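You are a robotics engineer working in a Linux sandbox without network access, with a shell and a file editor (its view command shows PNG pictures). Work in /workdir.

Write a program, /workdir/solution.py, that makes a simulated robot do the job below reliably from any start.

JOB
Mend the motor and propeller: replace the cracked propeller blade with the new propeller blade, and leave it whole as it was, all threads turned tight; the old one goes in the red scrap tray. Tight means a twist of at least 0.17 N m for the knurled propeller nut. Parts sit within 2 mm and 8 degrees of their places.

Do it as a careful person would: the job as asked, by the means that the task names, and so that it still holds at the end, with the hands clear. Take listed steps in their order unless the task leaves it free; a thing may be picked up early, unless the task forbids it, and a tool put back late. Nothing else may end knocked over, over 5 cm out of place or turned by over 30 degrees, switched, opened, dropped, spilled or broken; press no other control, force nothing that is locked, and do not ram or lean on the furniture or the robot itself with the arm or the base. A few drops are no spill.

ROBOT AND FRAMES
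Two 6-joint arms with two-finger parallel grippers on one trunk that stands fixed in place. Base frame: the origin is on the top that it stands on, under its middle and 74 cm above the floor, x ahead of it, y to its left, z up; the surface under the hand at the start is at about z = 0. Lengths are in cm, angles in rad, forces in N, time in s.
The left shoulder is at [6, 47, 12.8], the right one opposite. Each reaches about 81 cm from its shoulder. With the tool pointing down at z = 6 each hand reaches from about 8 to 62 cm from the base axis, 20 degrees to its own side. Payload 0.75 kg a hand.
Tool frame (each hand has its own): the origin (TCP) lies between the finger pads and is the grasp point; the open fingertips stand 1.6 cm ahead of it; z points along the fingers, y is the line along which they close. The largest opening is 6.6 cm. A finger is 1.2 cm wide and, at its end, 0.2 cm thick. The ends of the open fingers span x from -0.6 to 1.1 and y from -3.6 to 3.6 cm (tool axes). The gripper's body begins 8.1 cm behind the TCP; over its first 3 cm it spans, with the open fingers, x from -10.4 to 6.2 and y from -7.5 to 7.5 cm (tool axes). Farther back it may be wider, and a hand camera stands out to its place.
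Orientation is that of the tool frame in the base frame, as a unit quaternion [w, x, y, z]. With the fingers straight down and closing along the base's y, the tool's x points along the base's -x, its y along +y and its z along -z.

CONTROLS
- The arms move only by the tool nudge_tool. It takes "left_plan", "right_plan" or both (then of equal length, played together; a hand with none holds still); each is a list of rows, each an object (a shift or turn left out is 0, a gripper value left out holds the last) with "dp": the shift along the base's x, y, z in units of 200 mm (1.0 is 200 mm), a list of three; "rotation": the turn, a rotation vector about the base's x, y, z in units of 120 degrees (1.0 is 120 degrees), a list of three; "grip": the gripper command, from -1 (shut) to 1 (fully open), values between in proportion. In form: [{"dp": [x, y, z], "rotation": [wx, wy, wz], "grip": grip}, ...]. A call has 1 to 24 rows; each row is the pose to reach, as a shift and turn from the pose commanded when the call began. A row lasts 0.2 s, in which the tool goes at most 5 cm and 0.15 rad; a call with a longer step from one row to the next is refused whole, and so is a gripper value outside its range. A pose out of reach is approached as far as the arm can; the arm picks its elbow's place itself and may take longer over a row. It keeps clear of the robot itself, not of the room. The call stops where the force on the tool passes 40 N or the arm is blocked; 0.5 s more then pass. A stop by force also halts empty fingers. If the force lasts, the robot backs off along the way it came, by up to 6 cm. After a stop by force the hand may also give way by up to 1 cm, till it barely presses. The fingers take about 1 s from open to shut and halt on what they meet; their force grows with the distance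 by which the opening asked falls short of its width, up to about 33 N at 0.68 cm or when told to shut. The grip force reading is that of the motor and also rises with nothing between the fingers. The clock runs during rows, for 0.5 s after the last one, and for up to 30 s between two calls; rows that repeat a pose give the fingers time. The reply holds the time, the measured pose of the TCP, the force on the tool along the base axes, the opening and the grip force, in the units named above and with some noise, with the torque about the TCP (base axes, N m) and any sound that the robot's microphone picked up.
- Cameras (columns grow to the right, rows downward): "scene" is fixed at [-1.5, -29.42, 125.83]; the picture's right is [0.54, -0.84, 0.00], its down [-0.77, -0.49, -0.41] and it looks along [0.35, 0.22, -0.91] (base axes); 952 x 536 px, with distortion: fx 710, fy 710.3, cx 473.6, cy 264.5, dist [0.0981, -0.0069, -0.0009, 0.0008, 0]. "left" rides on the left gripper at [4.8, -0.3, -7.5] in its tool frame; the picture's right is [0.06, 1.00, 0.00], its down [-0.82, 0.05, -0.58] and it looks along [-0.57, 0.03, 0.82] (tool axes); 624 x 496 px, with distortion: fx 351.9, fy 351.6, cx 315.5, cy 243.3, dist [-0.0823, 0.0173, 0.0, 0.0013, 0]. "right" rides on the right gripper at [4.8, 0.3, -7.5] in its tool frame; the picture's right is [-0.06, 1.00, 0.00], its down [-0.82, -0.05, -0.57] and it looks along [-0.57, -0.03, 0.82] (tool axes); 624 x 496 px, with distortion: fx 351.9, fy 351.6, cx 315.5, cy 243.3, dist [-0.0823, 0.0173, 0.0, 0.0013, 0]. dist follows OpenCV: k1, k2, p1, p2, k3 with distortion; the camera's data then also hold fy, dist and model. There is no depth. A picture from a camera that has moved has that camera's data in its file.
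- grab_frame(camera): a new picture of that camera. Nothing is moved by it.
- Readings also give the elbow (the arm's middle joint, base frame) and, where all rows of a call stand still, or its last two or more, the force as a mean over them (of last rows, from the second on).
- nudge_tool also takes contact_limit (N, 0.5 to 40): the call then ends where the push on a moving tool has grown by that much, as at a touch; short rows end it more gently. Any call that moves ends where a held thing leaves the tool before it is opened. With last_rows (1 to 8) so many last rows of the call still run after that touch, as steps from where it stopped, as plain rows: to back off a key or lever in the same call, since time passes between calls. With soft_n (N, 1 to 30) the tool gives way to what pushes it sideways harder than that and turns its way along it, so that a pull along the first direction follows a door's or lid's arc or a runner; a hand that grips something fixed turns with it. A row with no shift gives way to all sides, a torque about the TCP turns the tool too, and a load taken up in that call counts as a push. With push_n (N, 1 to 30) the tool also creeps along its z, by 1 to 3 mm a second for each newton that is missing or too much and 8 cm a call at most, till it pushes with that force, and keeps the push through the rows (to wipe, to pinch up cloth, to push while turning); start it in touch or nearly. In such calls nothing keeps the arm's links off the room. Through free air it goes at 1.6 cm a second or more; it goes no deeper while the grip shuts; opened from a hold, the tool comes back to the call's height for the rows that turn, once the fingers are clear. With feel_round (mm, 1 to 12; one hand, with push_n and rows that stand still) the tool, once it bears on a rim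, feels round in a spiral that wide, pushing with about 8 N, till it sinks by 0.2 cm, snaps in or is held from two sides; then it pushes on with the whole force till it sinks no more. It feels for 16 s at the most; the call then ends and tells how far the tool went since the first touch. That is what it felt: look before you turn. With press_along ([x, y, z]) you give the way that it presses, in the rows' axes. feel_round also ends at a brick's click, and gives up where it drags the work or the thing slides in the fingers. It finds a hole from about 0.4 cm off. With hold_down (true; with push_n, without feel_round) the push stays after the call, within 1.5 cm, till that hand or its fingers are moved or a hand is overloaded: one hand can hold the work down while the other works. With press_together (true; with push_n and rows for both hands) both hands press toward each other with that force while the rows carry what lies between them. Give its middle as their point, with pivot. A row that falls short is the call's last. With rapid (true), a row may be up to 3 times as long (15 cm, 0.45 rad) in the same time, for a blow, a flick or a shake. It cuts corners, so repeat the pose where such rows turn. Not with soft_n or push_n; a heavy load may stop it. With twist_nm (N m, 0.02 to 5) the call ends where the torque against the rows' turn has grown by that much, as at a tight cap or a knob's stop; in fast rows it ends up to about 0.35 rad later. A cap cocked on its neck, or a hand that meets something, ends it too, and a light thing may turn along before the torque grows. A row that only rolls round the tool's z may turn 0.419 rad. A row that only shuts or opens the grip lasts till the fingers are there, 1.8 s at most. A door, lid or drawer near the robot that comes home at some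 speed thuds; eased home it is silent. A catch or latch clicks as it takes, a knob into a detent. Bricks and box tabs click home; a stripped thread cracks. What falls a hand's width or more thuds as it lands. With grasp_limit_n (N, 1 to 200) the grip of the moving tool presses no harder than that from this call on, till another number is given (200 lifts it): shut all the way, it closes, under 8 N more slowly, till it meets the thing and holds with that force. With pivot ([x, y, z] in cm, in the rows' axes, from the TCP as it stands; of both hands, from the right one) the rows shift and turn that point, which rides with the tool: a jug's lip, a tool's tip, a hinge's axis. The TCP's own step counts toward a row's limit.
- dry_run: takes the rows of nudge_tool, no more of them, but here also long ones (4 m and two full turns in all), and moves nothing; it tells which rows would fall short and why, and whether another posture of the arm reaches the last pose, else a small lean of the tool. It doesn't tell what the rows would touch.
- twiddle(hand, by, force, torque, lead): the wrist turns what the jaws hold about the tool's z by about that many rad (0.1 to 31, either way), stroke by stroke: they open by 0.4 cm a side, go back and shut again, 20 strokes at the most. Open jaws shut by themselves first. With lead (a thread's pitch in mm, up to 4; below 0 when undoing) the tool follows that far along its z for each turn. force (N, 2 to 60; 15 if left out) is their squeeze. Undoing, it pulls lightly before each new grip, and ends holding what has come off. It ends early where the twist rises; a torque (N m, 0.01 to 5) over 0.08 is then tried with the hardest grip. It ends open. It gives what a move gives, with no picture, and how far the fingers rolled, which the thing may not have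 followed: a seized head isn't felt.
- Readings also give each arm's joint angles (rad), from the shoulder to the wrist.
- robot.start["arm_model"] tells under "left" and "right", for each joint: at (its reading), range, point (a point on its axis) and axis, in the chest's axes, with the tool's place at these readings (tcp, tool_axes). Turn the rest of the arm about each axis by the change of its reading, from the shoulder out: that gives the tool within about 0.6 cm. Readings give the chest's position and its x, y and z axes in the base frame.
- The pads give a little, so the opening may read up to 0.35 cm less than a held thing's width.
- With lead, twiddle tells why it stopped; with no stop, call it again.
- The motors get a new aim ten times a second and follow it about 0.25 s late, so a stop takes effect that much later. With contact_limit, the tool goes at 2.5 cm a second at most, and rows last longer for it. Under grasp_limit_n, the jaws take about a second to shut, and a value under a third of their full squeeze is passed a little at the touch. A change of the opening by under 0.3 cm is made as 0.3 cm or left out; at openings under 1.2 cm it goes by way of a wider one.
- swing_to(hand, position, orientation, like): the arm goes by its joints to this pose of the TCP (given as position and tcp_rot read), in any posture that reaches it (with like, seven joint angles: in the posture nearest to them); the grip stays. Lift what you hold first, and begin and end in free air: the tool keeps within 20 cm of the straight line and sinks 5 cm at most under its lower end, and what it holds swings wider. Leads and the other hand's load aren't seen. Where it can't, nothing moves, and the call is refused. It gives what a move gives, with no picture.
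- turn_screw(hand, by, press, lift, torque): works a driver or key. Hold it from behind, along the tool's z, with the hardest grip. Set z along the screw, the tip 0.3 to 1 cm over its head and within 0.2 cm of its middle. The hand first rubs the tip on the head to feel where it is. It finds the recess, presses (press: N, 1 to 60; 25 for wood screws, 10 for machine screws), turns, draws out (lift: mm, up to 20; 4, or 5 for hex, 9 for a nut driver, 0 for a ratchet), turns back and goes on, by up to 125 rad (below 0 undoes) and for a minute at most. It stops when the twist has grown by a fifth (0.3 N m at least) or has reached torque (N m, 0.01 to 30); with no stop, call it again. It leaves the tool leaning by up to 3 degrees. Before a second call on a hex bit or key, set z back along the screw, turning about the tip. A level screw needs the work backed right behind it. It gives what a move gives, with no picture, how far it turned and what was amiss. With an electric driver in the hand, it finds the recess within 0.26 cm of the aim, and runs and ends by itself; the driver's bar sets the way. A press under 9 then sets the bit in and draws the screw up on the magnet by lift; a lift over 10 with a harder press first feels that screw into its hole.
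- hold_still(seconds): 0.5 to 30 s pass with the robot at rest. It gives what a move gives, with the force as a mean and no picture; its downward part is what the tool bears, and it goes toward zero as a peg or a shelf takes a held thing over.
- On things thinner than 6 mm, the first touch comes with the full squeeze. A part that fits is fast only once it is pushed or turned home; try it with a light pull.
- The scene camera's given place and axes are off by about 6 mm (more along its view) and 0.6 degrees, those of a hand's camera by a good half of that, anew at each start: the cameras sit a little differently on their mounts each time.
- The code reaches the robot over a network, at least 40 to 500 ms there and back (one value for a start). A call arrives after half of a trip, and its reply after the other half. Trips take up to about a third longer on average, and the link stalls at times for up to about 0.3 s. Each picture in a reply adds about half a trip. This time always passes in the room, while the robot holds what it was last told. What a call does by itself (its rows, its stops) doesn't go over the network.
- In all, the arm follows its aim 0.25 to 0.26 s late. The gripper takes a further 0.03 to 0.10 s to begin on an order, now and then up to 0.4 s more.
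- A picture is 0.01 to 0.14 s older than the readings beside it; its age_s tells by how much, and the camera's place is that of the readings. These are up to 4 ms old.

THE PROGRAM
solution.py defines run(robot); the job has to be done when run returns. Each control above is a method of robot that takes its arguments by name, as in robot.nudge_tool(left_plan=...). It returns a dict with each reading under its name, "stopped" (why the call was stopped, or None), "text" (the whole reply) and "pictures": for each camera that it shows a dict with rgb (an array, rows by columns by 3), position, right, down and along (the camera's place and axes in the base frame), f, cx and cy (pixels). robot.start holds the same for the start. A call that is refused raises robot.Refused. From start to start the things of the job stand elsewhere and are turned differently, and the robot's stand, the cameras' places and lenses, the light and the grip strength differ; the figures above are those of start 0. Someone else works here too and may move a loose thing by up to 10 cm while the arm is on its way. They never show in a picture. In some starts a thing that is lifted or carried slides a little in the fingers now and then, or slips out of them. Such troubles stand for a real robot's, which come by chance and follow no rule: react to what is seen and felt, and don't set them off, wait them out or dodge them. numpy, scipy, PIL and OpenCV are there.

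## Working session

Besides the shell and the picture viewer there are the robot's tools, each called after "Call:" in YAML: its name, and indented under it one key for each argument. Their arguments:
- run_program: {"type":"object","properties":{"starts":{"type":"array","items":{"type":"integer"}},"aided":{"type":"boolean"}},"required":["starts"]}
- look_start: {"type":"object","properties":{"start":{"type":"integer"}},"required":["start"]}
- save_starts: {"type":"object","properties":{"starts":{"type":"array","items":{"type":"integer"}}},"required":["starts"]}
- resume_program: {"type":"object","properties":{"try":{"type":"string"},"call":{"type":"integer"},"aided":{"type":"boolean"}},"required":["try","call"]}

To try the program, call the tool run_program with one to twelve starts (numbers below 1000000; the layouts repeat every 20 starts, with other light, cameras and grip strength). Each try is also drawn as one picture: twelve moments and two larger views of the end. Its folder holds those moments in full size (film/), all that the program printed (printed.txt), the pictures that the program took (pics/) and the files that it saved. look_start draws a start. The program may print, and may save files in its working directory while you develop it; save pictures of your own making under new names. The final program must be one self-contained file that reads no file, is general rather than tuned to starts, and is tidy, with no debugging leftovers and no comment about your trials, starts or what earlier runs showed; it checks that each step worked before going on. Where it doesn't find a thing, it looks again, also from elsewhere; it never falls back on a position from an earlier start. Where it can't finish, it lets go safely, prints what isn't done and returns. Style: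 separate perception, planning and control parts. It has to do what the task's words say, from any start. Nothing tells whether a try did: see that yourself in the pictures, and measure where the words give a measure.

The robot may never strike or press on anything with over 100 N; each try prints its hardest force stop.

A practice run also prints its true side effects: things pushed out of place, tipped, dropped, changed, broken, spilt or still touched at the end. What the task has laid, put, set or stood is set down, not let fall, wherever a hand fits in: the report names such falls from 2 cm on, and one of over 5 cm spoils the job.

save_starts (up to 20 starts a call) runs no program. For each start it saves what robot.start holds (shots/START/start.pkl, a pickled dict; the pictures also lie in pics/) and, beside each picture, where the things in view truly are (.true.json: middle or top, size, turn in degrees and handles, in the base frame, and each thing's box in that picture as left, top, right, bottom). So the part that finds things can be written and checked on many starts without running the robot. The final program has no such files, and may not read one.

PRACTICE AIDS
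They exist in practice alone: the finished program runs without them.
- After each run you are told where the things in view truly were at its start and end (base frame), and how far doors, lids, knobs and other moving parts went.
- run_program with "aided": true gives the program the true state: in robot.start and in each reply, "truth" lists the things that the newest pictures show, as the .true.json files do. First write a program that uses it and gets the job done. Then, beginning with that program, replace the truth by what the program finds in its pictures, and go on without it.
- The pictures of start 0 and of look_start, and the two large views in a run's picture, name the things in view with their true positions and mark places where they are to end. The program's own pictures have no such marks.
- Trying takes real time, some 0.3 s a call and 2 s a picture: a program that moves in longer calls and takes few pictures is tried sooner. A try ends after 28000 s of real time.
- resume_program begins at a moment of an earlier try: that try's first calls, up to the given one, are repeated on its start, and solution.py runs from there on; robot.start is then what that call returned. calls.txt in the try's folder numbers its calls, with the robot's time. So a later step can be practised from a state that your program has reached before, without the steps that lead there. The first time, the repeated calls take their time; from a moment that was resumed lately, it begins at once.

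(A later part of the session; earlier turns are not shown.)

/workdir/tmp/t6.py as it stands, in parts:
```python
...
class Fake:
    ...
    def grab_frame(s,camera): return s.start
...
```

Call:
run_program:
  starts: [212,213,214,215,216,217,218,219,220,221,222,223]

```text
start 212: the program ran to its end; ended at 1204 s after 882 calls; force stops 0; side effects: none; picture: runs/088_start212/film.png
truly, at the start (base frame, cm): black cross mount middle [33.0, -1.5, 4.8], turned -90.0 degrees; red motor bell middle [33.0, -1.5, 8.8], turned -90.0 degrees; silver drive collar middle [33.0, -1.5, 8.2], turned -90.0 degrees; grey propeller hub middle [33.0, -1.5, 9.2], turned -180.0 degrees; propeller blade middle [41.5, 16.4, 1.5], turned -90.0 degrees; propeller blade middle [36.1, -6.8, 9.3], turned -60.0 degrees; propeller blade middle [36.1, 3.8, 9.3], turned 60.0 degrees; blue hub plate middle [33.0, -1.5, 10.1], turned -90.0 degrees; white spinner back plate middle [33.0, -1.5, 10.9], turned -90.0 degrees; orange spinner middle [33.0, -1.5, 13.3], turned -90.0 degrees; cracked propeller blade middle [26.9, -1.5, 9.3], turned 180.0 degrees; red scrap tray top [47.0, -2.2, 1.6], turned -75.0 degrees; motor stand middle [33.0, -1.5, 3.0], turned -90.0 degrees; motor building board middle [37.0, -1.5, 0.6], turned -90.0 degrees; red scrap tray middle [47.0, -2.2, 2.3], turned 105.0 degrees; motor leaflet middle [66.8, 6.4, 13.3], turned -90.0 degrees
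truly, at the end (base frame, cm): black cross mount middle [32.9, -1.3, 4.8], turned -90.0 degrees; red motor bell middle [32.9, -1.2, 8.8], turned -91.0 degrees; silver drive collar middle [32.8, -1.2, 8.2], turned -89.0 degrees; grey propeller hub middle [32.8, -1.2, 9.2], turned -179.0 degrees; propeller blade middle [26.7, -1.1, 9.3], turned 179.0 degrees; propeller blade middle [36.0, -6.5, 9.3], turned -59.0 degrees; propeller blade middle [35.9, 4.1, 9.3], turned 59.0 degrees; blue hub plate middle [32.9, -1.2, 10.1], turned -94.0 degrees; white spinner back plate middle [32.9, -1.2, 10.9], turned -92.0 degrees; orange spinner middle [32.9, -1.2, 13.3], turned -89.0 degrees; cracked propeller blade middle [46.4, -3.0, 1.9], turned 113.0 degrees; red scrap tray top [46.7, -2.3, 1.6], turned -76.0 degrees; blue club t-shirt middle [30.1, -48.2, 5.3], its own corners (two of the hem, then the upper outer ends) [[42.1, -46.1, 5.5], [41.7, -52.6, 5.0], [33.0, -55.2, 5.1], [33.5, -41.0, 5.3]], the middle of its top edge [42.6, -48.2, 4.9], 27% lying open; motor stand middle [32.9, -1.3, 3.0], turned -90.0 degrees; folded blue t-shirt middle [31.0, -48.8, 3.1], turned -89.0 degrees; motor building board middle [36.9, -1.4, 0.6], turned -90.0 degrees
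The propeller is mended.

start 213: the program ran to its end; ended at 1235 s after 903 calls; force stops 0; side effects: none; picture: runs/088_start213/film.png
truly, at the start (base frame, cm): black cross mount middle [33.0, -1.5, 4.8], turned -90.0 degrees; red motor bell middle [33.0, -1.5, 8.8], turned -90.0 degrees; silver drive collar middle [33.0, -1.5, 8.2], turned -90.0 degrees; grey propeller hub middle [33.0, -1.5, 9.2], turned 180.0 degrees; propeller blade middle [41.5, 16.4, 1.5], turned -90.0 degrees; propeller blade middle [36.1, -6.8, 9.3], turned -60.0 degrees; propeller blade middle [36.1, 3.8, 9.3], turned 60.0 degrees; blue hub plate middle [33.0, -1.5, 10.1], turned -90.0 degrees; white spinner back plate middle [33.0, -1.5, 10.9], turned -90.0 degrees; orange spinner middle [33.0, -1.5, 13.3], turned -90.0 degrees; cracked propeller blade middle [26.9, -1.5, 9.3], turned 180.0 degrees; red scrap tray top [46.4, -1.6, 1.6], turned -119.0 degrees; motor stand middle [33.0, -1.5, 3.0], turned -90.0 degrees; motor building board middle [37.0, -1.5, 0.6], turned -90.0 degrees; red scrap tray middle [46.4, -1.6, 2.3], turned 61.0 degrees; motor leaflet middle [66.9, -3.2, 13.3], turned -91.0 degrees
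truly, at the end (base frame, cm): black cross mount middle [32.9, -1.4, 4.8], turned -90.0 degrees; red motor bell middle [32.9, -1.3, 8.8], turned -93.0 degrees; silver drive collar middle [32.9, -1.3, 8.2], turned -92.0 degrees; grey propeller hub middle [32.9, -1.3, 9.2], turned 180.0 degrees; propeller blade middle [26.8, -1.3, 9.3], turned -179.0 degrees; propeller blade middle [35.9, -6.6, 9.3], turned -60.0 degrees; propeller blade middle [36.0, 4.0, 9.3], turned 60.0 degrees; blue hub plate middle [32.9, -1.3, 10.1], turned -104.0 degrees; white spinner back plate middle [32.9, -1.3, 10.9], turned -91.0 degrees; orange spinner middle [32.9, -1.3, 13.3], turned -99.0 degrees; cracked propeller blade middle [45.7, -1.3, 1.9], turned 69.0 degrees; red scrap tray top [46.1, -1.5, 1.6], turned -120.0 degrees; blue club t-shirt middle [30.0, -48.2, 5.3], its own corners (two of the hem, then the upper outer ends) [[42.1, -46.1, 5.5], [41.7, -52.6, 5.0], [33.0, -55.3, 5.1], [33.5, -41.0, 5.3]], the middle of its top edge [42.6, -48.2, 4.9], 27% lying open; motor stand middle [32.9, -1.4, 3.0], turned -90.0 degrees; folded blue t-shirt middle [31.0, -48.8, 3.1], turned -89.0 degrees; motor building board middle [36.9, -1.4, 0.6], turned -90.0 degrees
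The propeller is mended.

start 214: the program ran to its end; ended at 1163 s after 880 calls; force stops 0; side effects: none; picture: runs/088_start214/film.png
truly, at the start (base frame, cm): black cross mount middle [33.0, -1.5, 4.8], turned -90.0 degrees; red motor bell middle [33.0, -1.5, 8.8], turned -90.0 degrees; silver drive collar middle [33.0, -1.5, 8.2], turned -90.0 degrees; grey propeller hub middle [33.0, -1.5, 9.2], turned 180.0 degrees; propeller blade middle [41.5, 16.4, 1.5], turned -90.0 degrees; propeller blade middle [36.1, -6.8, 9.3], turned -60.0 degrees; propeller blade middle [36.1, 3.8, 9.3], turned 60.0 degrees; blue hub plate middle [33.0, -1.5, 10.1], turned -90.0 degrees; white spinner back plate middle [33.0, -1.5, 10.9], turned -90.0 degrees; orange spinner middle [33.0, -1.5, 13.3], turned -90.0 degrees; cracked propeller blade middle [26.9, -1.5, 9.3], turned -180.0 degrees; red scrap tray top [45.5, -20.5, 1.6], turned 90.0 degrees; red scrap tray middle [45.5, -20.5, 2.3], turned -90.0 degrees; motor stand middle [33.0, -1.5, 3.0], turned -90.0 degrees; motor building board middle [37.0, -1.5, 0.6], turned -90.0 degrees; blue club t-shirt middle [30.0, -48.2, 5.3], its own corners (two of the hem, then the upper outer ends) [[42.1, -46.1, 5.5], [41.7, -52.6, 5.0], [33.0, -55.3, 5.1], [33.5, -41.0, 5.3]], the middle of its top edge [42.6, -48.2, 4.9], 27% lying open
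truly, at the end (base frame, cm): black cross mount middle [32.9, -1.3, 4.8], turned -90.0 degrees; red motor bell middle [32.9, -1.2, 8.8], turned -92.0 degrees; silver drive collar middle [32.9, -1.2, 8.2], turned -92.0 degrees; grey propeller hub middle [32.9, -1.2, 9.2], turned 180.0 degrees; propeller blade middle [26.7, -1.2, 9.3], turned 180.0 degrees; propeller blade middle [35.9, -6.5, 9.3], turned -60.0 degrees; propeller blade middle [36.0, 4.0, 9.3], turned 58.0 degrees; blue hub plate middle [32.9, -1.2, 10.1], turned -102.0 degrees; white spinner back plate middle [32.9, -1.1, 10.9], turned -86.0 degrees; orange spinner middle [32.9, -1.2, 13.3], turned -100.0 degrees; cracked propeller blade middle [45.1, -20.8, 1.9], turned 100.0 degrees; red scrap tray top [45.8, -20.3, 1.6], turned 90.0 degrees; red scrap tray middle [45.8, -20.3, 2.3], turned -90.0 degrees; blue club t-shirt middle [30.0, -48.2, 5.3], its own corners (two of the hem, then the upper outer ends) [[42.1, -46.1, 5.5], [41.7, -52.6, 5.0], [33.0, -55.3, 5.1], [33.5, -41.0, 5.3]], the middle of its top edge [42.6, -48.2, 4.9], 27% lying open; motor stand middle [32.9, -1.3, 3.0], turned -90.0 degrees; folded blue t-shirt middle [31.0, -48.8, 3.1], turned -89.0 degrees
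Trying again: a part has slipped out of the fingers.
The propeller is mended.

start 215: the program ran to its end; ended at 1120 s after 856 calls; force stops 0; side effects: none; picture: runs/088_start215/film.png
truly, at the start (base frame, cm): black cross mount middle [33.0, -1.5, 4.8], turned -90.0 degrees; red motor bell middle [33.0, -1.5, 8.8], turned -90.0 degrees; silver drive collar middle [33.0, -1.5, 8.2], turned -90.0 degrees; grey propeller hub middle [33.0, -1.5, 9.2], turned 180.0 degrees; propeller blade middle [41.5, 16.4, 1.5], turned -90.0 degrees; propeller blade middle [36.1, -6.8, 9.3], turned -60.0 degrees; propeller blade middle [36.1, 3.8, 9.3], turned 60.0 degrees; blue hub plate middle [33.0, -1.5, 10.1], turned -90.0 degrees; white spinner back plate middle [33.0, -1.5, 10.9], turned -90.0 degrees; orange spinner middle [33.0, -1.5, 13.3], turned -90.0 degrees; cracked propeller blade middle [26.9, -1.5, 9.3], turned 180.0 degrees; red scrap tray top [38.0, -14.9, 1.6], turned -3.0 degrees; red scrap tray middle [38.0, -14.9, 2.3], turned 177.0 degrees; motor stand middle [33.0, -1.5, 3.0], turned -90.0 degrees; motor building board middle [37.0, -1.5, 0.6], turned -90.0 degrees; blue club t-shirt middle [30.0, -48.2, 5.3], its own corners (two of the hem, then the upper outer ends) [[42.1, -46.1, 5.5], [41.7, -52.6, 5.0], [33.0, -55.3, 5.1], [33.5, -41.0, 5.3]], the middle of its top edge [42.6, -48.2, 4.9], 27% lying open
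truly, at the end (base frame, cm): black cross mount middle [32.8, -1.2, 4.8], turned -90.0 degrees; red motor bell middle [32.9, -1.1, 8.8], turned -89.0 degrees; silver drive collar middle [32.9, -1.1, 8.2], turned -88.0 degrees; grey propeller hub middle [32.9, -1.1, 9.2], turned -178.0 degrees; propeller blade middle [26.8, -1.1, 9.3], turned 179.0 degrees; propeller blade middle [35.9, -6.4, 9.3], turned -61.0 degrees; propeller blade middle [35.9, 4.2, 9.3], turned 60.0 degrees; blue hub plate middle [32.9, -1.1, 10.1], turned -96.0 degrees; white spinner back plate middle [32.9, -1.1, 10.9], turned -104.0 degrees; orange spinner middle [32.9, -1.1, 13.3], turned -89.0 degrees; cracked propeller blade middle [36.8, -15.7, 1.9], turned -8.0 degrees; red scrap tray top [37.8, -14.9, 1.6], turned -3.0 degrees; red scrap tray middle [37.8, -14.9, 2.3], turned 177.0 degrees; blue club t-shirt middle [30.0, -48.2, 5.3], its own corners (two of the hem, then the upper outer ends) [[42.1, -46.1, 5.5], [41.7, -52.6, 5.0], [33.0, -55.3, 5.1], [33.5, -41.0, 5.3]], the middle of its top edge [42.6, -48.2, 4.9], 27% lying open; motor stand middle [32.9, -1.2, 3.0], turned -90.0 degrees; folded blue t-shirt middle [31.0, -48.8, 3.1], turned -89.0 degrees
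The propeller is mended.

start 216: the program ran to its end; ended at 1182 s after 894 calls; force stops 0; side effects: none; picture: runs/088_start216/film.png
truly, at the start (base frame, cm): black cross mount middle [33.0, -1.5, 4.8], turned -90.0 degrees; red motor bell middle [33.0, -1.5, 8.8], turned -90.0 degrees; silver drive collar middle [33.0, -1.5, 8.2], turned -90.0 degrees; grey propeller hub middle [33.0, -1.5, 9.2], turned -180.0 degrees; propeller blade middle [41.5, 16.4, 1.5], turned -90.0 degrees; propeller blade middle [36.1, -6.8, 9.3], turned -60.0 degrees; propeller blade middle [36.1, 3.8, 9.3], turned 60.0 degrees; blue hub plate middle [33.0, -1.5, 10.1], turned -90.0 degrees; white spinner back plate middle [33.0, -1.5, 10.9], turned -90.0 degrees; orange spinner middle [33.0, -1.5, 13.3], turned -90.0 degrees; cracked propeller blade middle [26.9, -1.5, 9.3], turned -180.0 degrees; red scrap tray top [45.5, -20.5, 1.6], turned 90.0 degrees; motor stand middle [33.0, -1.5, 3.0], turned -90.0 degrees; red scrap tray middle [45.5, -20.5, 2.3], turned -90.0 degrees; motor building board middle [37.0, -1.5, 0.6], turned -90.0 degrees; motor leaflet middle [65.8, 3.9, 13.3], turned -91.0 degrees
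truly, at the end (base frame, cm): black cross mount middle [32.8, -1.3, 4.8], turned -90.0 degrees; red motor bell middle [32.8, -1.3, 8.8], turned -91.0 degrees; silver drive collar middle [32.8, -1.3, 8.2], turned -89.0 degrees; grey propeller hub middle [32.8, -1.3, 9.2], turned -179.0 degrees; propeller blade middle [26.6, -1.3, 9.3], turned -180.0 degrees; propeller blade middle [35.9, -6.6, 9.3], turned -60.0 degrees; propeller blade middle [35.8, 4.0, 9.3], turned 60.0 degrees; blue hub plate middle [32.8, -1.3, 10.1], turned -95.0 degrees; white spinner back plate middle [32.8, -1.3, 10.9], turned -82.0 degrees; orange spinner middle [32.8, -1.3, 13.3], turned -92.0 degrees; cracked propeller blade middle [44.7, -20.8, 1.9], turned 98.0 degrees; red scrap tray top [45.6, -20.3, 1.6], turned 90.0 degrees; red scrap tray middle [45.6, -20.3, 2.3], turned -90.0 degrees; blue club t-shirt middle [30.1, -48.2, 5.3], its own corners (two of the hem, then the upper outer ends) [[42.1, -46.1, 5.5], [41.7, -52.6, 5.0], [33.0, -55.2, 5.1], [33.5, -41.0, 5.3]], the middle of its top edge [42.6, -48.2, 4.9], 27% lying open; motor stand middle [32.9, -1.3, 3.0], turned -90.0 degrees; folded blue t-shirt middle [31.0, -48.8, 3.1], turned -89.0 degrees
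The propeller is mended.

start 217: the program ran to its end; ended at 1030 s after 691 calls; force stops 0; side effects: none; picture: runs/088_start217/film.png
truly, at the start (base frame, cm): black cross mount middle [33.0, -1.5, 4.8], turned -90.0 degrees; red motor bell middle [33.0, -1.5, 8.8], turned -90.0 degrees; silver drive collar middle [33.0, -1.5, 8.2], turned -90.0 degrees; grey propeller hub middle [33.0, -1.5, 9.2], turned 180.0 degrees; propeller blade middle [41.5, 16.4, 1.5], turned -90.0 degrees; propeller blade middle [36.1, -6.8, 9.3], turned -60.0 degrees; propeller blade middle [36.1, 3.8, 9.3], turned 60.0 degrees; blue hub plate middle [33.0, -1.5, 10.1], turned -90.0 degrees; white spinner back plate middle [33.0, -1.5, 10.9], turned -90.0 degrees; orange spinner middle [33.0, -1.5, 13.3], turned -90.0 degrees; cracked propeller blade middle [26.9, -1.5, 9.3], turned -180.0 degrees; red scrap tray top [45.5, -20.5, 1.6], turned 90.0 degrees; motor stand middle [33.0, -1.5, 3.0], turned -90.0 degrees; red scrap tray middle [45.5, -20.5, 2.3], turned -90.0 degrees; motor building board middle [37.0, -1.5, 0.6], turned -90.0 degrees; blue club t-shirt middle [30.0, -48.2, 5.3], its own corners (two of the hem, then the upper outer ends) [[42.1, -46.1, 5.5], [41.7, -52.6, 5.0], [33.0, -55.3, 5.1], [33.5, -41.0, 5.3]], the middle of its top edge [42.6, -48.2, 4.9], 27% lying open
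truly, at the end (base frame, cm): black cross mount middle [32.9, -1.3, 4.8], turned -90.0 degrees; copper wound stator middle [32.9, -1.3, 5.6], turned -90.0 degrees; red motor bell middle [32.8, -1.3, 8.8], turned 35.0 degrees; silver drive collar middle [32.9, -1.3, 8.2], turned 38.0 degrees; grey propeller hub middle [32.9, -1.3, 9.2], turned -43.0 degrees; propeller blade middle [37.1, -6.4, 3.2], turned -90.0 degrees; propeller blade middle [36.2, 4.4, 3.2], turned 101.0 degrees; propeller blade middle [26.0, -1.9, 2.6], turned -138.0 degrees; blue hub plate middle [32.8, -1.2, 10.1], turned 49.0 degrees; white spinner back plate middle [32.8, -1.3, 10.9], turned 44.0 degrees; brass washer middle [32.8, -1.3, 11.7], turned 45.0 degrees; knurled propeller nut middle [32.8, -1.3, 12.5], turned -132.0 degrees; orange spinner middle [31.7, -24.1, 3.7], turned 40.0 degrees; cracked propeller blade middle [44.8, -20.9, 1.9], turned 99.0 degrees; red scrap tray top [45.5, -20.4, 1.6], turned 90.0 degrees; red scrap tray middle [45.5, -20.4, 2.3], turned -90.0 degrees
Giving up: the blades cannot be made out. Not done: turn the propeller back; put on the spinner; straighten the blades; take the left hand away; take the right hand away.

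start 218: the program ran to its end; ended at 1127 s after 913 calls; force stops 0; side effects: none; picture: runs/088_start218/film.png
truly, at the start (base frame, cm): black cross mount middle [33.0, -6.5, 4.8], turned -90.0 degrees; red motor bell middle [33.0, -6.5, 8.8], turned -90.0 degrees; silver drive collar middle [33.0, -6.5, 8.2], turned -90.0 degrees; grey propeller hub middle [33.0, -6.5, 9.2], turned 180.0 degrees; propeller blade middle [41.5, 11.4, 1.5], turned -90.0 degrees; propeller blade middle [36.1, -11.8, 9.3], turned -60.0 degrees; propeller blade middle [36.1, -1.2, 9.3], turned 60.0 degrees; blue hub plate middle [33.0, -6.5, 10.1], turned -90.0 degrees; white spinner back plate middle [33.0, -6.5, 10.9], turned -90.0 degrees; orange spinner middle [33.0, -6.5, 13.3], turned -90.0 degrees; cracked propeller blade middle [26.9, -6.5, 9.3], turned -180.0 degrees; red scrap tray top [45.5, -25.5, 1.6], turned 90.0 degrees; motor stand middle [33.0, -6.5, 3.0], turned -90.0 degrees; motor building board middle [37.0, -6.5, 0.6], turned -90.0 degrees; red scrap tray middle [45.5, -25.5, 2.3], turned -90.0 degrees; blue club t-shirt middle [30.0, -53.2, 5.3], its own corners (two of the hem, then the upper outer ends) [[42.1, -51.1, 5.5], [41.7, -57.6, 5.0], [33.0, -60.3, 5.1], [33.5, -46.0, 5.3]], the middle of its top edge [42.6, -53.2, 4.9], 27% lying open
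truly, at the end (base frame, cm): black cross mount middle [32.9, -6.4, 4.8], turned -90.0 degrees; red motor bell middle [32.9, -6.3, 8.8], turned -87.0 degrees; silver drive collar middle [32.8, -6.2, 8.2], turned -88.0 degrees; grey propeller hub middle [32.8, -6.2, 9.2], turned -178.0 degrees; propeller blade middle [26.7, -6.2, 9.3], turned 179.0 degrees; propeller blade middle [35.9, -11.5, 9.3], turned -61.0 degrees; propeller blade middle [35.9, -0.9, 9.3], turned 59.0 degrees; blue hub plate middle [32.9, -6.3, 10.1], turned -87.0 degrees; white spinner back plate middle [32.9, -6.3, 10.9], turned -88.0 degrees; orange spinner middle [32.9, -6.3, 13.3], turned -86.0 degrees; cracked propeller blade middle [44.7, -25.9, 1.9], turned 96.0 degrees; red scrap tray top [45.4, -25.4, 1.6], turned 90.0 degrees; red scrap tray middle [45.4, -25.4, 2.3], turned -90.0 degrees; blue club t-shirt middle [30.0, -53.2, 5.3], its own corners (two of the hem, then the upper outer ends) [[42.1, -51.1, 5.5], [41.7, -57.6, 5.0], [33.0, -60.3, 5.1], [33.5, -46.0, 5.3]], the middle of its top edge [42.6, -53.2, 4.9], 27% lying open; motor stand middle [32.9, -6.4, 3.0], turned -90.0 degrees; folded blue t-shirt middle [31.0, -53.8, 3.1], turned -89.0 degrees
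The propeller is mended.

start 219: the program ran to its end; ended at 1234 s after 798 calls; force stops 0; side effects: none; picture: runs/088_start219/film.png
truly, at the start (base frame, cm): black cross mount middle [33.0, -1.5, 4.8], turned -90.0 degrees; red motor bell middle [33.0, -1.5, 8.8], turned -90.0 degrees; silver drive collar middle [33.0, -1.5, 8.2], turned -90.0 degrees; grey propeller hub middle [33.0, -1.5, 9.2], turned 180.0 degrees; propeller blade middle [41.5, 16.4, 1.5], turned -90.0 degrees; propeller blade middle [36.1, -6.8, 9.3], turned -60.0 degrees; propeller blade middle [36.1, 3.8, 9.3], turned 60.0 degrees; blue hub plate middle [33.0, -1.5, 10.1], turned -90.0 degrees; white spinner back plate middle [33.0, -1.5, 10.9], turned -90.0 degrees; orange spinner middle [33.0, -1.5, 13.3], turned -90.0 degrees; cracked propeller blade middle [26.9, -1.5, 9.3], turned -180.0 degrees; red scrap tray top [45.5, -20.5, 1.6], turned 90.0 degrees; motor stand middle [33.0, -1.5, 3.0], turned -90.0 degrees; red scrap tray middle [45.5, -20.5, 2.3], turned -90.0 degrees; motor building board middle [37.0, -1.5, 0.6], turned -90.0 degrees; motor leaflet middle [66.0, -7.1, 13.3], turned -92.0 degrees
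truly, at the end (base frame, cm): black cross mount middle [32.9, -1.4, 4.8], turned -90.0 degrees; red motor bell middle [32.9, -1.3, 8.8], turned -90.0 degrees; silver drive collar middle [32.9, -1.3, 8.2], turned -80.0 degrees; grey propeller hub middle [32.9, -1.3, 9.2], turned -179.0 degrees; propeller blade middle [26.8, -1.2, 9.3], turned 179.0 degrees; propeller blade middle [36.0, -6.6, 9.3], turned -60.0 degrees; propeller blade middle [36.0, 4.0, 9.3], turned 59.0 degrees; blue hub plate middle [32.9, -1.3, 10.1], turned -106.0 degrees; white spinner back plate middle [32.9, -1.3, 10.9], turned -90.0 degrees; orange spinner middle [32.9, -1.3, 13.3], turned -98.0 degrees; cracked propeller blade middle [44.4, -21.0, 1.9], turned 99.0 degrees; red scrap tray top [45.1, -20.5, 1.6], turned 90.0 degrees; red scrap tray middle [45.1, -20.5, 2.3], turned -90.0 degrees; blue club t-shirt middle [30.0, -48.2, 5.3], its own corners (two of the hem, then the upper outer ends) [[42.1, -46.1, 5.5], [41.7, -52.6, 5.0], [33.0, -55.3, 5.1], [33.5, -41.0, 5.3]], the middle of its top edge [42.6, -48.2, 4.9], 27% lying open; motor stand middle [32.9, -1.4, 3.0], turned -90.0 degrees; folded blue t-shirt middle [31.0, -48.8, 3.1], turned -89.0 degrees
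Trying again: a part has slipped out of the fingers.
The propeller is mended.

start 220: the program ran to its end; ended at 981 s after 777 calls; force stops 0; side effects: none; picture: runs/088_start220/film.png
truly, at the start (base frame, cm): black cross mount middle [33.0, -1.5, 4.8], turned -90.0 degrees; red motor bell middle [33.0, -1.5, 8.8], turned -90.0 degrees; silver drive collar middle [33.0, -1.5, 8.2], turned -90.0 degrees; grey propeller hub middle [33.0, -1.5, 9.2], turned -180.0 degrees; propeller blade middle [41.5, 16.4, 1.5], turned -90.0 degrees; propeller blade middle [36.1, -6.8, 9.3], turned -60.0 degrees; propeller blade middle [36.1, 3.8, 9.3], turned 60.0 degrees; blue hub plate middle [33.0, -1.5, 10.1], turned -90.0 degrees; white spinner back plate middle [33.0, -1.5, 10.9], turned -90.0 degrees; orange spinner middle [33.0, -1.5, 13.3], turned -90.0 degrees; cracked propeller blade middle [26.9, -1.5, 9.3], turned -180.0 degrees; red scrap tray top [45.5, -20.5, 1.6], turned 90.0 degrees; motor stand middle [33.0, -1.5, 3.0], turned -90.0 degrees; red scrap tray middle [45.5, -20.5, 2.3], turned -90.0 degrees; motor building board middle [37.0, -1.5, 0.6], turned -90.0 degrees; blue club t-shirt middle [30.1, -48.2, 5.3], its own corners (two of the hem, then the upper outer ends) [[42.1, -46.1, 5.5], [41.7, -52.6, 5.0], [33.0, -55.2, 5.1], [33.5, -41.0, 5.3]], the middle of its top edge [42.6, -48.2, 4.9], 27% lying open
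truly, at the end (base frame, cm): black cross mount middle [32.8, -1.2, 4.8], turned -90.0 degrees; red motor bell middle [32.9, -1.2, 8.8], turned -93.0 degrees; silver drive collar middle [32.9, -1.2, 8.2], turned -90.0 degrees; grey propeller hub middle [32.9, -1.2, 9.2], turned -179.0 degrees; propeller blade middle [26.7, -1.1, 9.3], turned 179.0 degrees; propeller blade middle [36.0, -6.5, 9.3], turned -60.0 degrees; propeller blade middle [35.9, 4.1, 9.3], turned 60.0 degrees; blue hub plate middle [32.9, -1.1, 10.1], turned -94.0 degrees; white spinner back plate middle [32.9, -1.1, 10.9], turned -92.0 degrees; orange spinner middle [32.9, -1.2, 13.3], turned -95.0 degrees; cracked propeller blade middle [44.5, -20.8, 1.9], turned 100.0 degrees; red scrap tray top [45.6, -20.3, 1.6], turned 90.0 degrees; red scrap tray middle [45.6, -20.3, 2.3], turned -90.0 degrees; blue club t-shirt middle [30.1, -48.2, 5.3], its own corners (two of the hem, then the upper outer ends) [[42.1, -46.1, 5.5], [41.7, -52.6, 5.0], [33.0, -55.2, 5.1], [33.5, -41.0, 5.3]], the middle of its top edge [42.6, -48.2, 4.9], 27% lying open; motor stand middle [32.8, -1.2, 3.0], turned -90.0 degrees; folded blue t-shirt middle [31.0, -48.8, 3.1], turned -89.0 degrees
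The propeller is mended.

start 221: the program ran to its end; ended at 1366 s after 814 calls; force stops 0; side effects: none; picture: runs/088_start221/film.png
truly, at the start (base frame, cm): black cross mount middle [33.0, -6.5, 4.8], turned -90.0 degrees; red motor bell middle [33.0, -6.5, 8.8], turned -90.0 degrees; silver drive collar middle [33.0, -6.5, 8.2], turned -90.0 degrees; grey propeller hub middle [33.0, -6.5, 9.2], turned 180.0 degrees; propeller blade middle [41.5, 11.4, 1.5], turned -90.0 degrees; propeller blade middle [36.1, -11.8, 9.3], turned -60.0 degrees; propeller blade middle [36.1, -1.2, 9.3], turned 60.0 degrees; blue hub plate middle [33.0, -6.5, 10.1], turned -90.0 degrees; white spinner back plate middle [33.0, -6.5, 10.9], turned -90.0 degrees; orange spinner middle [33.0, -6.5, 13.3], turned -90.0 degrees; cracked propeller blade middle [26.9, -6.5, 9.3], turned 180.0 degrees; red scrap tray top [35.6, -18.9, 1.6], turned -174.0 degrees; red scrap tray middle [35.6, -18.9, 2.3], turned 6.0 degrees; motor stand middle [33.0, -6.5, 3.0], turned -90.0 degrees; motor building board middle [37.0, -6.5, 0.6], turned -90.0 degrees; motor leaflet middle [67.8, -8.4, 13.3], turned -90.0 degrees
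truly, at the end (base frame, cm): black cross mount middle [32.9, -6.4, 4.8], turned -90.0 degrees; red motor bell middle [32.9, -6.3, 8.8], turned -90.0 degrees; silver drive collar middle [32.9, -6.3, 8.2], turned -90.0 degrees; grey propeller hub middle [32.9, -6.3, 9.2], turned -179.0 degrees; propeller blade middle [26.8, -6.3, 9.3], turned 180.0 degrees; propeller blade middle [36.0, -11.5, 9.3], turned -59.0 degrees; propeller blade middle [36.0, -1.0, 9.3], turned 58.0 degrees; blue hub plate middle [32.9, -6.2, 10.1], turned -86.0 degrees; white spinner back plate middle [32.9, -6.2, 10.9], turned -87.0 degrees; orange spinner middle [32.9, -6.3, 13.3], turned -92.0 degrees; cracked propeller blade middle [34.6, -19.7, 1.9], turned 4.0 degrees; red scrap tray top [35.6, -18.8, 1.6], turned -174.0 degrees; red scrap tray middle [35.6, -18.8, 2.3], turned 6.0 degrees; blue club t-shirt middle [30.0, -53.2, 5.3], its own corners (two of the hem, then the upper outer ends) [[42.1, -51.1, 5.5], [41.7, -57.6, 5.0], [33.0, -60.3, 5.1], [33.5, -46.0, 5.3]], the middle of its top edge [42.6, -53.2, 4.9], 27% lying open; motor stand middle [32.9, -6.4, 3.0], turned -90.0 degrees; folded blue t-shirt middle [31.0, -53.8, 3.1], turned -89.0 degrees
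The propeller is mended.

start 222: the program ran to its end; ended at 1326 s after 841 calls; force stops 0; side effects: none; picture: runs/088_start222/film.png
truly, at the start (base frame, cm): black cross mount middle [33.0, -1.5, 4.8], turned -90.0 degrees; red motor bell middle [33.0, -1.5, 8.8], turned -90.0 degrees; silver drive collar middle [33.0, -1.5, 8.2], turned -90.0 degrees; grey propeller hub middle [33.0, -1.5, 9.2], turned 180.0 degrees; propeller blade middle [41.5, 16.4, 1.5], turned -90.0 degrees; propeller blade middle [36.1, -6.8, 9.3], turned -60.0 degrees; propeller blade middle [36.1, 3.8, 9.3], turned 60.0 degrees; blue hub plate middle [33.0, -1.5, 10.1], turned -90.0 degrees; white spinner back plate middle [33.0, -1.5, 10.9], turned -90.0 degrees; orange spinner middle [33.0, -1.5, 13.3], turned -90.0 degrees; cracked propeller blade middle [26.9, -1.5, 9.3], turned -180.0 degrees; red scrap tray top [45.5, -20.5, 1.6], turned 90.0 degrees; motor stand middle [33.0, -1.5, 3.0], turned -90.0 degrees; motor building board middle [37.0, -1.5, 0.6], turned -90.0 degrees; red scrap tray middle [45.5, -20.5, 2.3], turned -90.0 degrees; motor leaflet middle [66.5, 1.6, 13.3], turned -89.0 degrees
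truly, at the end (base frame, cm): black cross mount middle [33.0, -1.5, 4.8], turned -90.0 degrees; red motor bell middle [33.0, -1.4, 8.8], turned -93.0 degrees; silver drive collar middle [33.0, -1.4, 8.2], turned -90.0 degrees; grey propeller hub middle [33.0, -1.4, 9.2], turned -179.0 degrees; propeller blade middle [26.9, -1.4, 9.3], turned -180.0 degrees; propeller blade middle [36.1, -6.6, 9.3], turned -59.0 degrees; propeller blade middle [36.1, 3.9, 9.3], turned 59.0 degrees; blue hub plate middle [33.0, -1.4, 10.1], turned -93.0 degrees; white spinner back plate middle [33.0, -1.4, 10.9], turned -93.0 degrees; orange spinner middle [33.0, -1.4, 13.3], turned -88.0 degrees; cracked propeller blade middle [45.2, -21.0, 1.9], turned 96.0 degrees; red scrap tray top [46.0, -20.4, 1.6], turned 90.0 degrees; red scrap tray middle [46.0, -20.4, 2.3], turned -90.0 degrees; blue club t-shirt middle [30.0, -48.2, 5.3], its own corners (two of the hem, then the upper outer ends) [[42.1, -46.1, 5.5], [41.7, -52.6, 5.0], [33.0, -55.3, 5.1], [33.5, -41.0, 5.3]], the middle of its top edge [42.6, -48.2, 4.9], 27% lying open; motor stand middle [33.0, -1.5, 3.0], turned -90.0 degrees; folded blue t-shirt middle [31.0, -48.8, 3.1], turned -89.0 degrees
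The propeller is mended.

start 223: the program ran to its end; ended at 1146 s after 875 calls; force stops 0; side effects: none; picture: runs/088_start223/film.png
truly, at the start (base frame, cm): black cross mount middle [33.0, -6.5, 4.8], turned -90.0 degrees; red motor bell middle [33.0, -6.5, 8.8], turned -90.0 degrees; silver drive collar middle [33.0, -6.5, 8.2], turned -90.0 degrees; grey propeller hub middle [33.0, -6.5, 9.2], turned -180.0 degrees; propeller blade middle [41.5, 11.4, 1.5], turned -90.0 degrees; propeller blade middle [36.1, -11.8, 9.3], turned -60.0 degrees; propeller blade middle [36.1, -1.2, 9.3], turned 60.0 degrees; blue hub plate middle [33.0, -6.5, 10.1], turned -90.0 degrees; white spinner back plate middle [33.0, -6.5, 10.9], turned -90.0 degrees; orange spinner middle [33.0, -6.5, 13.3], turned -90.0 degrees; cracked propeller blade middle [26.9, -6.5, 9.3], turned -180.0 degrees; red scrap tray top [45.5, -25.5, 1.6], turned 90.0 degrees; motor stand middle [33.0, -6.5, 3.0], turned -90.0 degrees; motor building board middle [37.0, -6.5, 0.6], turned -90.0 degrees; red scrap tray middle [45.5, -25.5, 2.3], turned -90.0 degrees; motor leaflet middle [67.0, -8.1, 13.3], turned -90.0 degrees
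truly, at the end (base frame, cm): black cross mount middle [32.8, -6.2, 4.8], turned -90.0 degrees; red motor bell middle [32.8, -6.1, 8.8], turned -89.0 degrees; silver drive collar middle [32.8, -6.1, 8.2], turned -90.0 degrees; grey propeller hub middle [32.8, -6.1, 9.2], turned -179.0 degrees; propeller blade middle [26.7, -6.1, 9.3], turned 180.0 degrees; propeller blade middle [35.8, -11.4, 9.3], turned -60.0 degrees; propeller blade middle [35.9, -0.9, 9.3], turned 59.0 degrees; blue hub plate middle [32.8, -6.1, 10.1], turned -84.0 degrees; white spinner back plate middle [32.8, -6.1, 10.9], turned -84.0 degrees; orange spinner middle [32.8, -6.1, 13.3], turned -91.0 degrees; cracked propeller blade middle [44.7, -25.6, 1.9], turned 98.0 degrees; red scrap tray top [45.5, -25.3, 1.6], turned 90.0 degrees; red scrap tray middle [45.5, -25.3, 2.3], turned -90.0 degrees; blue club t-shirt middle [30.1, -53.2, 5.3], its own corners (two of the hem, then the upper outer ends) [[42.1, -51.1, 5.5], [41.7, -57.6, 5.0], [33.0, -60.2, 5.1], [33.5, -46.0, 5.3]], the middle of its top edge [42.6, -53.2, 4.9], 27% lying open; motor stand middle [32.8, -6.2, 3.0], turned -90.0 degrees; folded blue t-shirt middle [31.0, -53.8, 3.1], turned -89.0 degrees
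The propeller is mended.
```

View /workdir/runs/088_start217/film.png

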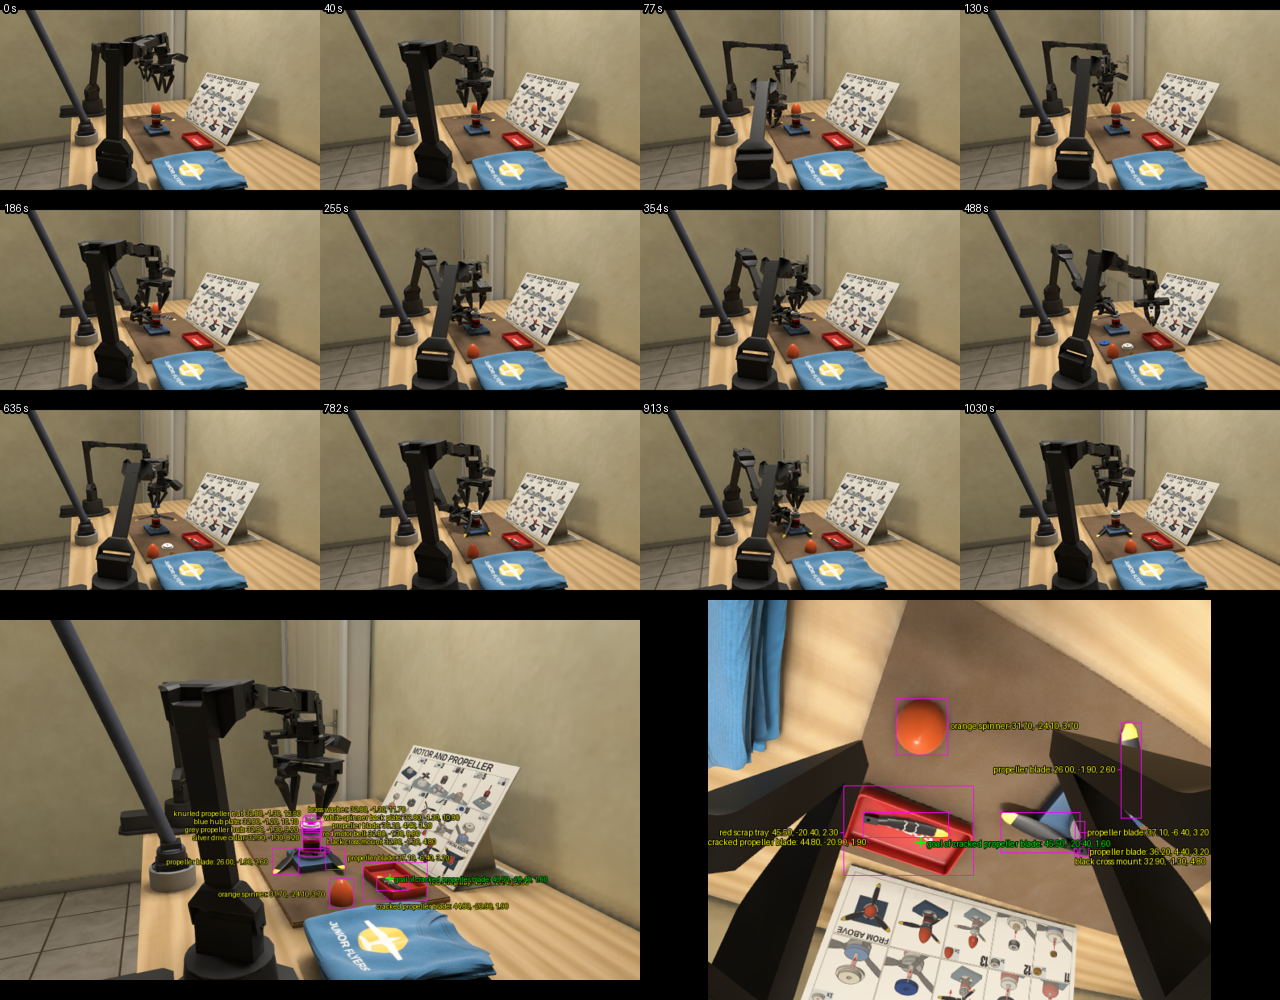

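```bash
cd /workdir && cat pv.py && ls runs/088_start217/pics/*.png | xargs -n1 basename | tr '\n' ' ' | sed 's/.png//g' ; grep -n grab runs/088_start217/calls.txt | awk '{print $1":"$2}' | cut -d: -f2,3 | tr '\n' ' '
```

```text
import sys,glob,cv2,numpy as np,argparse
from mont import mont
a=argparse.ArgumentParser();a.add_argument('d');a.add_argument('n',nargs='+');a.add_argument('-c',type=int,default=3);a.add_argument('-s',type=float,default=.7);a.add_argument('--crop');a.add_argument('-o',default='tmp/m.png')
a=a.parse_args(); ims=[]
for n in a.n:
    im=cv2.imread(glob.glob(f'runs/{a.d}/pics/{int(n):03d}_*.png')[0])
    if a.crop: c=list(map(int,a.crop.split(','))); im=im[c[1]:c[3],c[0]:c[2]]
    im=cv2.resize(np.ascontiguousarray(im),None,fx=a.s,fy=a.s,interpolation=cv2.INTER_CUBIC if a.s>1 else cv2.INTER_AREA)
    cv2.putText(im,n,(4,14),cv2.FONT_HERSHEY_SIMPLEX,0.5,(0,255,0),1); ims.append(im)
mont(ims,a.o,a.c)
000_left 000_right 000_scene 002_left 003_left 005_right 006_right 007_right 011_left 016_left 022_left 041_left 059_right 061_right 064_right 087_right 102_right 104_right 108_right 129_right 133_left 135_left 138_left 142_left 149_right 160_right 175_right 243_right 254_right 264_right 277_right 290_right 299_right 309_right 325_left 329_left 341_right 343_right 348_right 352_right 356_right 361_right 363_right 371_right 377_right 379_right 384_right 399_right 402_right 425_right 438_right 441_right 459_right 489_right 492_right 494_right 507_right 530_right 533_right 535_right 549_right 573_right 576_left 578_left 580_left 583_left 591_right 593_right 609_right 647_right 715_right 738_right 741_right 743_right 746_right 2:1.2 3:1.7 5:3.2 6:3.7 7:4.3 10:8.6 14:18.8 19:24.9 34:48.6 48:72.7 50:74.9 52:77.5 71:105.9 83:124.6 85:126.1 88:131.0 106:162.8 109:169.5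 111:172.4 113:176.7 117:181.2 123:191.4 132:206.6 146:225.7 206:335.7 217:352.7 226:366.5 238:382.5 250:400.3 259:412.6 268:427.1 283:446.0 287:450.4 298:464.4 300:466.3 305:472.0 309:476.4 313:480.7 317:490.3 319:492.0 327:501.1 332:514.2 334:516.8 339:523.1 353:542.9 356:546.3 378:572.9 391:600.3 393:602.2 411:625.9 440:660.2 443:664.9 445:666.8 457:682.9 479:709.0 482:714.2 484:716.1 498:734.4 521:761.1 524:769.1 526:772.1 528:776.7 531:780.0 538:790.0 540:792.0 556:815.4 593:865.7 658:974.7 681:1012.1 683:1014.0 685:1016.4 688:1023.5 
```

```bash
cd /workdir && python3 pv.py 088_start217 341 402 425 438 459 489 -c 3 -s 1.0
```

```text
(no output)
```

View /workdir/tmp/m.png

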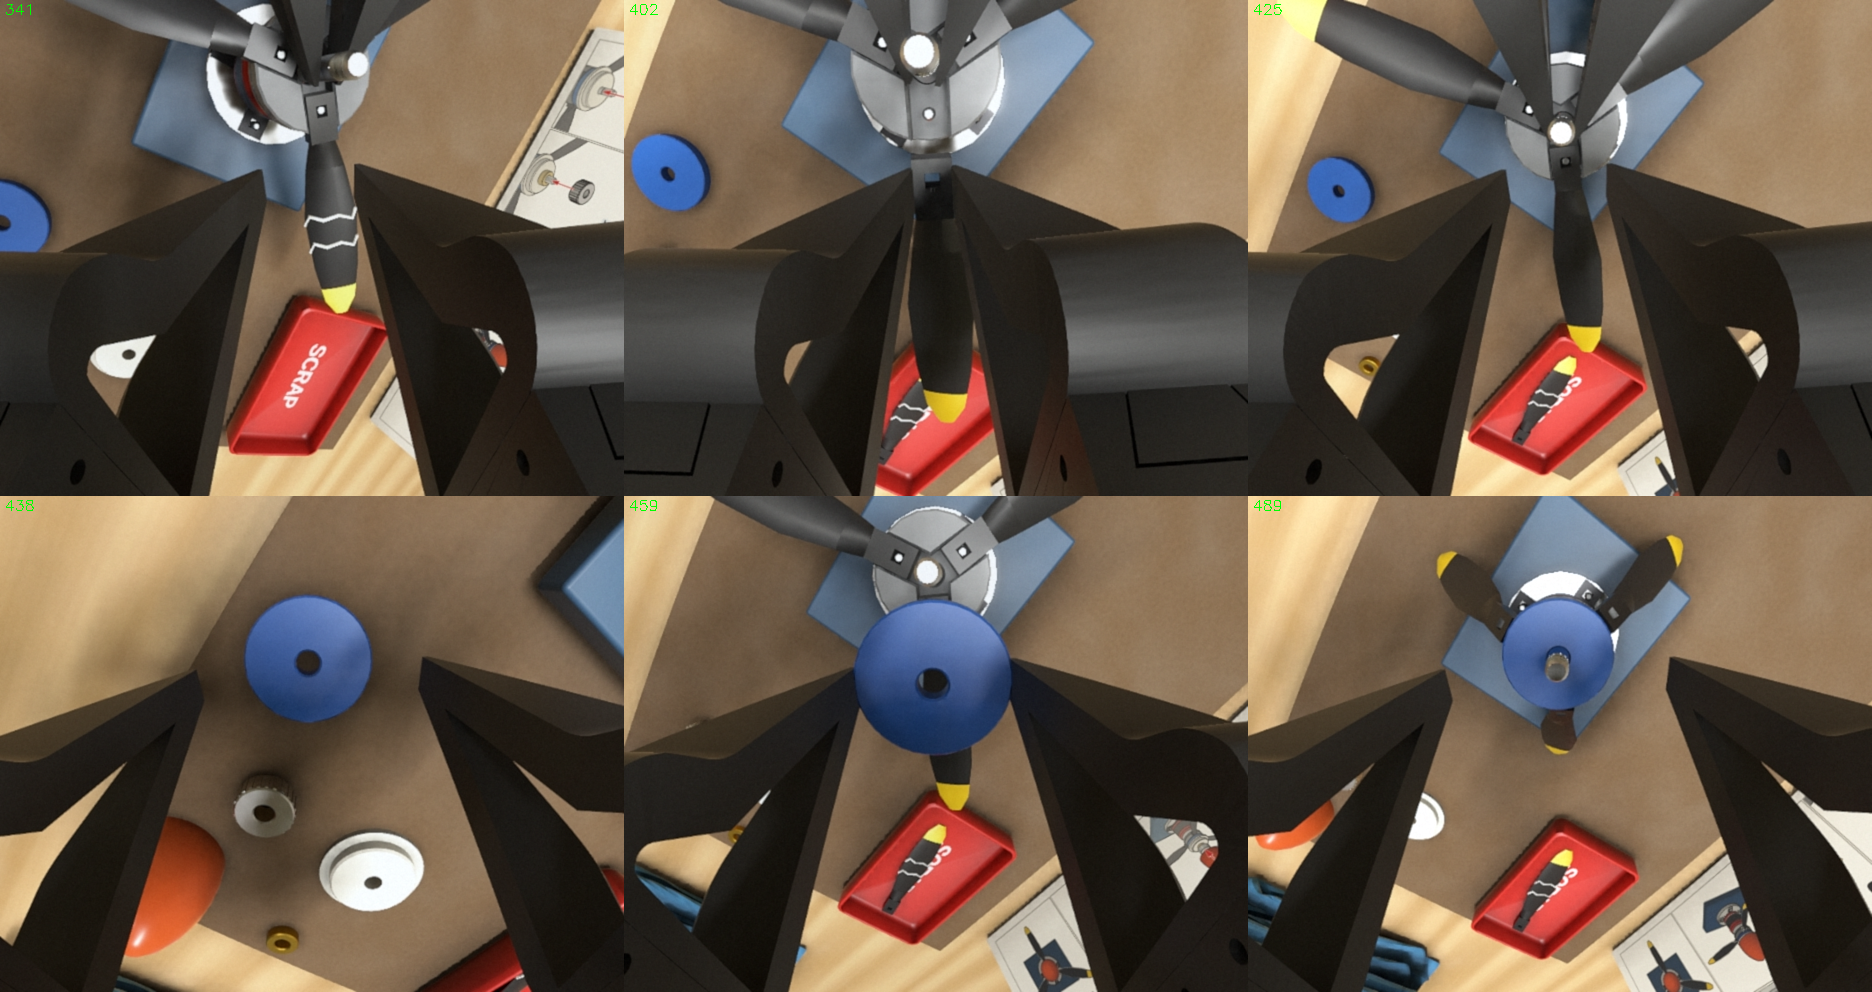

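```bash
cd /workdir && sed -n 409,441p runs/088_start217/calls.txt | tr '\n' ';' ; cat > solution.py <<'E'
def run(robot):
    s=robot.start
    print({k:s.get(k) for k in ('t','right_position','right_gripper_width','right_ft_force','right_moment','heard','stopped')})
    g=robot.grab_frame(camera='scene')
    g=robot.grab_frame(camera='right')
    for t in g.get('truth') or []:
        if 'blade' in t['name'] or 'hub' in t['name'] or 'bell' in t['name']: print(t['name'],t.get('centre'),t.get('yaw'),t.get('tilt'))
E
```

```text
409 624.5 s nudge_tool;410 625.6 s nudge_tool;411 625.9 s grab_frame;412 627.5 s nudge_tool;413 628.7 s nudge_tool;414 629.9 s nudge_tool;415 631.1 s nudge_tool;416 632.3 s nudge_tool;417 633.5 s nudge_tool;418 634.7 s nudge_tool;419 635.9 s nudge_tool;420 637.1 s nudge_tool;421 638.3 s nudge_tool;422 639.5 s nudge_tool;423 640.7 s nudge_tool;424 641.9 s nudge_tool;425 643.1 s nudge_tool;426 644.3 s nudge_tool;427 645.5 s nudge_tool;428 646.7 s nudge_tool;429 647.9 s nudge_tool;430 649.0 s nudge_tool;431 650.2 s nudge_tool;432 651.4 s nudge_tool;433 652.6 s nudge_tool;434 653.8 s nudge_tool;435 655.0 s nudge_tool;436 656.2 s nudge_tool;437 657.8 s nudge_tool;438 658.9 s nudge_tool;439 659.9 s nudge_tool;440 660.2 s grab_frame;441 663.4 s nudge_tool;
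```

Call:
resume_program:
  try: "088_start217"
  call: 416
  aided: true

```text
start 217: the program ran to its end; ended at 633 s after 2 calls; force stops 0; side effects: prop cap is still touched; picture: runs/089_start217/film.png
truly, at the start (base frame, cm): black cross mount middle [33.0, -1.5, 4.8], turned -90.0 degrees; red motor bell middle [33.0, -1.5, 8.8], turned -90.0 degrees; silver drive collar middle [33.0, -1.5, 8.2], turned -90.0 degrees; grey propeller hub middle [33.0, -1.5, 9.2], turned 180.0 degrees; propeller blade middle [41.5, 16.4, 1.5], turned -90.0 degrees; propeller blade middle [36.1, -6.8, 9.3], turned -60.0 degrees; propeller blade middle [36.1, 3.8, 9.3], turned 60.0 degrees; blue hub plate middle [33.0, -1.5, 10.1], turned -90.0 degrees; white spinner back plate middle [33.0, -1.5, 10.9], turned -90.0 degrees; orange spinner middle [33.0, -1.5, 13.3], turned -90.0 degrees; cracked propeller blade middle [26.9, -1.5, 9.3], turned -180.0 degrees; red scrap tray top [45.5, -20.5, 1.6], turned 90.0 degrees; motor stand middle [33.0, -1.5, 3.0], turned -90.0 degrees; red scrap tray middle [45.5, -20.5, 2.3], turned -90.0 degrees; motor building board middle [37.0, -1.5, 0.6], turned -90.0 degrees; blue club t-shirt middle [30.0, -48.2, 5.3], its own corners (two of the hem, then the upper outer ends) [[42.1, -46.1, 5.5], [41.7, -52.6, 5.0], [33.0, -55.3, 5.1], [33.5, -41.0, 5.3]], the middle of its top edge [42.6, -48.2, 4.9], 27% lying open
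truly, at the end (base frame, cm): black cross mount middle [32.9, -1.4, 4.8], turned -90.0 degrees; red motor bell middle [33.0, -1.3, 8.8], turned 37.0 degrees; silver drive collar middle [33.0, -1.3, 8.2], turned 41.0 degrees; grey propeller hub middle [33.0, -1.3, 9.2], turned -49.0 degrees; propeller blade middle [37.1, -5.9, 9.0], turned -48.0 degrees; propeller blade middle [34.8, 4.6, 9.1], turned 74.0 degrees; propeller blade middle [27.0, -2.4, 9.1], turned -169.0 degrees; blue hub plate middle [32.9, -1.2, 14.0], turned 38.0 degrees; white spinner back plate middle [31.8, -20.4, 1.7], turned 39.0 degrees; brass washer middle [31.1, -27.3, 1.5], turned 37.0 degrees; orange spinner middle [23.7, -25.6, 3.7], turned 33.0 degrees; cracked propeller blade middle [44.8, -20.9, 1.9], turned 99.0 degrees; red scrap tray top [45.5, -20.4, 1.6], turned 90.0 degrees; motor stand middle [33.0, -1.4, 3.0], turned -90.0 degrees; motor building board middle [37.0, -1.4, 0.6], turned -90.0 degrees; red scrap tray middle [45.5, -20.4, 2.3], turned -90.0 degrees
{'t': 632.3, 'right_position': [33.44, -1.9, 15.77], 'right_gripper_width': 4.25, 'right_ft_force': [-4.9, -7.7, -2.0], 'right_moment': [0.11, -0.19, 0.0], 'heard': None, 'stopped': None}
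red motor bell [33.0, -1.3, 8.8] 37.0 0
grey propeller hub [33.0, -1.3, 9.2] -49.0 0
propeller blade [37.1, -5.9, 9.0] -48.0 5
propeller blade [34.8, 4.6, 9.1] 74.0 4
propeller blade [27.0, -2.4, 9.1] -169.0 4
blue hub plate [32.9, -1.2, 14.0] 38.0 0
cracked propeller blade [44.8, -20.9, 1.9] 99.0 5
```

```bash
cd /workdir; ls -la --time-style=full-iso runs/089_start217 | head; ls -la --time-style=full-iso solution.py tmp/m.png
```

```text
total 1408
drwxr-xr-x   4 agent agent    4096 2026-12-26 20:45:36.548649434 +0000 .
drwxr-xr-x 261 agent agent   12288 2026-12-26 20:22:25.152711920 +0000 ..
-rw-r--r--   1 agent agent    9424 1970-01-01 00:00:00.000000000 +0000 calls.txt
drwxr-xr-x   2 agent agent    4096 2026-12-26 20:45:36.540649435 +0000 film
-rw-r--r--   1 agent agent 1396198 1970-01-01 00:00:00.000000000 +0000 film.png
drwxr-xr-x   2 agent agent    4096 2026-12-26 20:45:15.214090557 +0000 pics
-rw-r--r--   1 agent agent     489 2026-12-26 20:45:15.232650392 +0000 printed.txt
-rw-r--r--   1 agent agent     413 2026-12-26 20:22:25.158285827 +0000 solution.py
-rw-r--r-- 1 agent agent     413 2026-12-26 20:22:04.432712851 +0000 solution.py
-rw-r--r-- 1 agent agent 2396954 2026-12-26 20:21:50.104713494 +0000 tmp/m.png
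```

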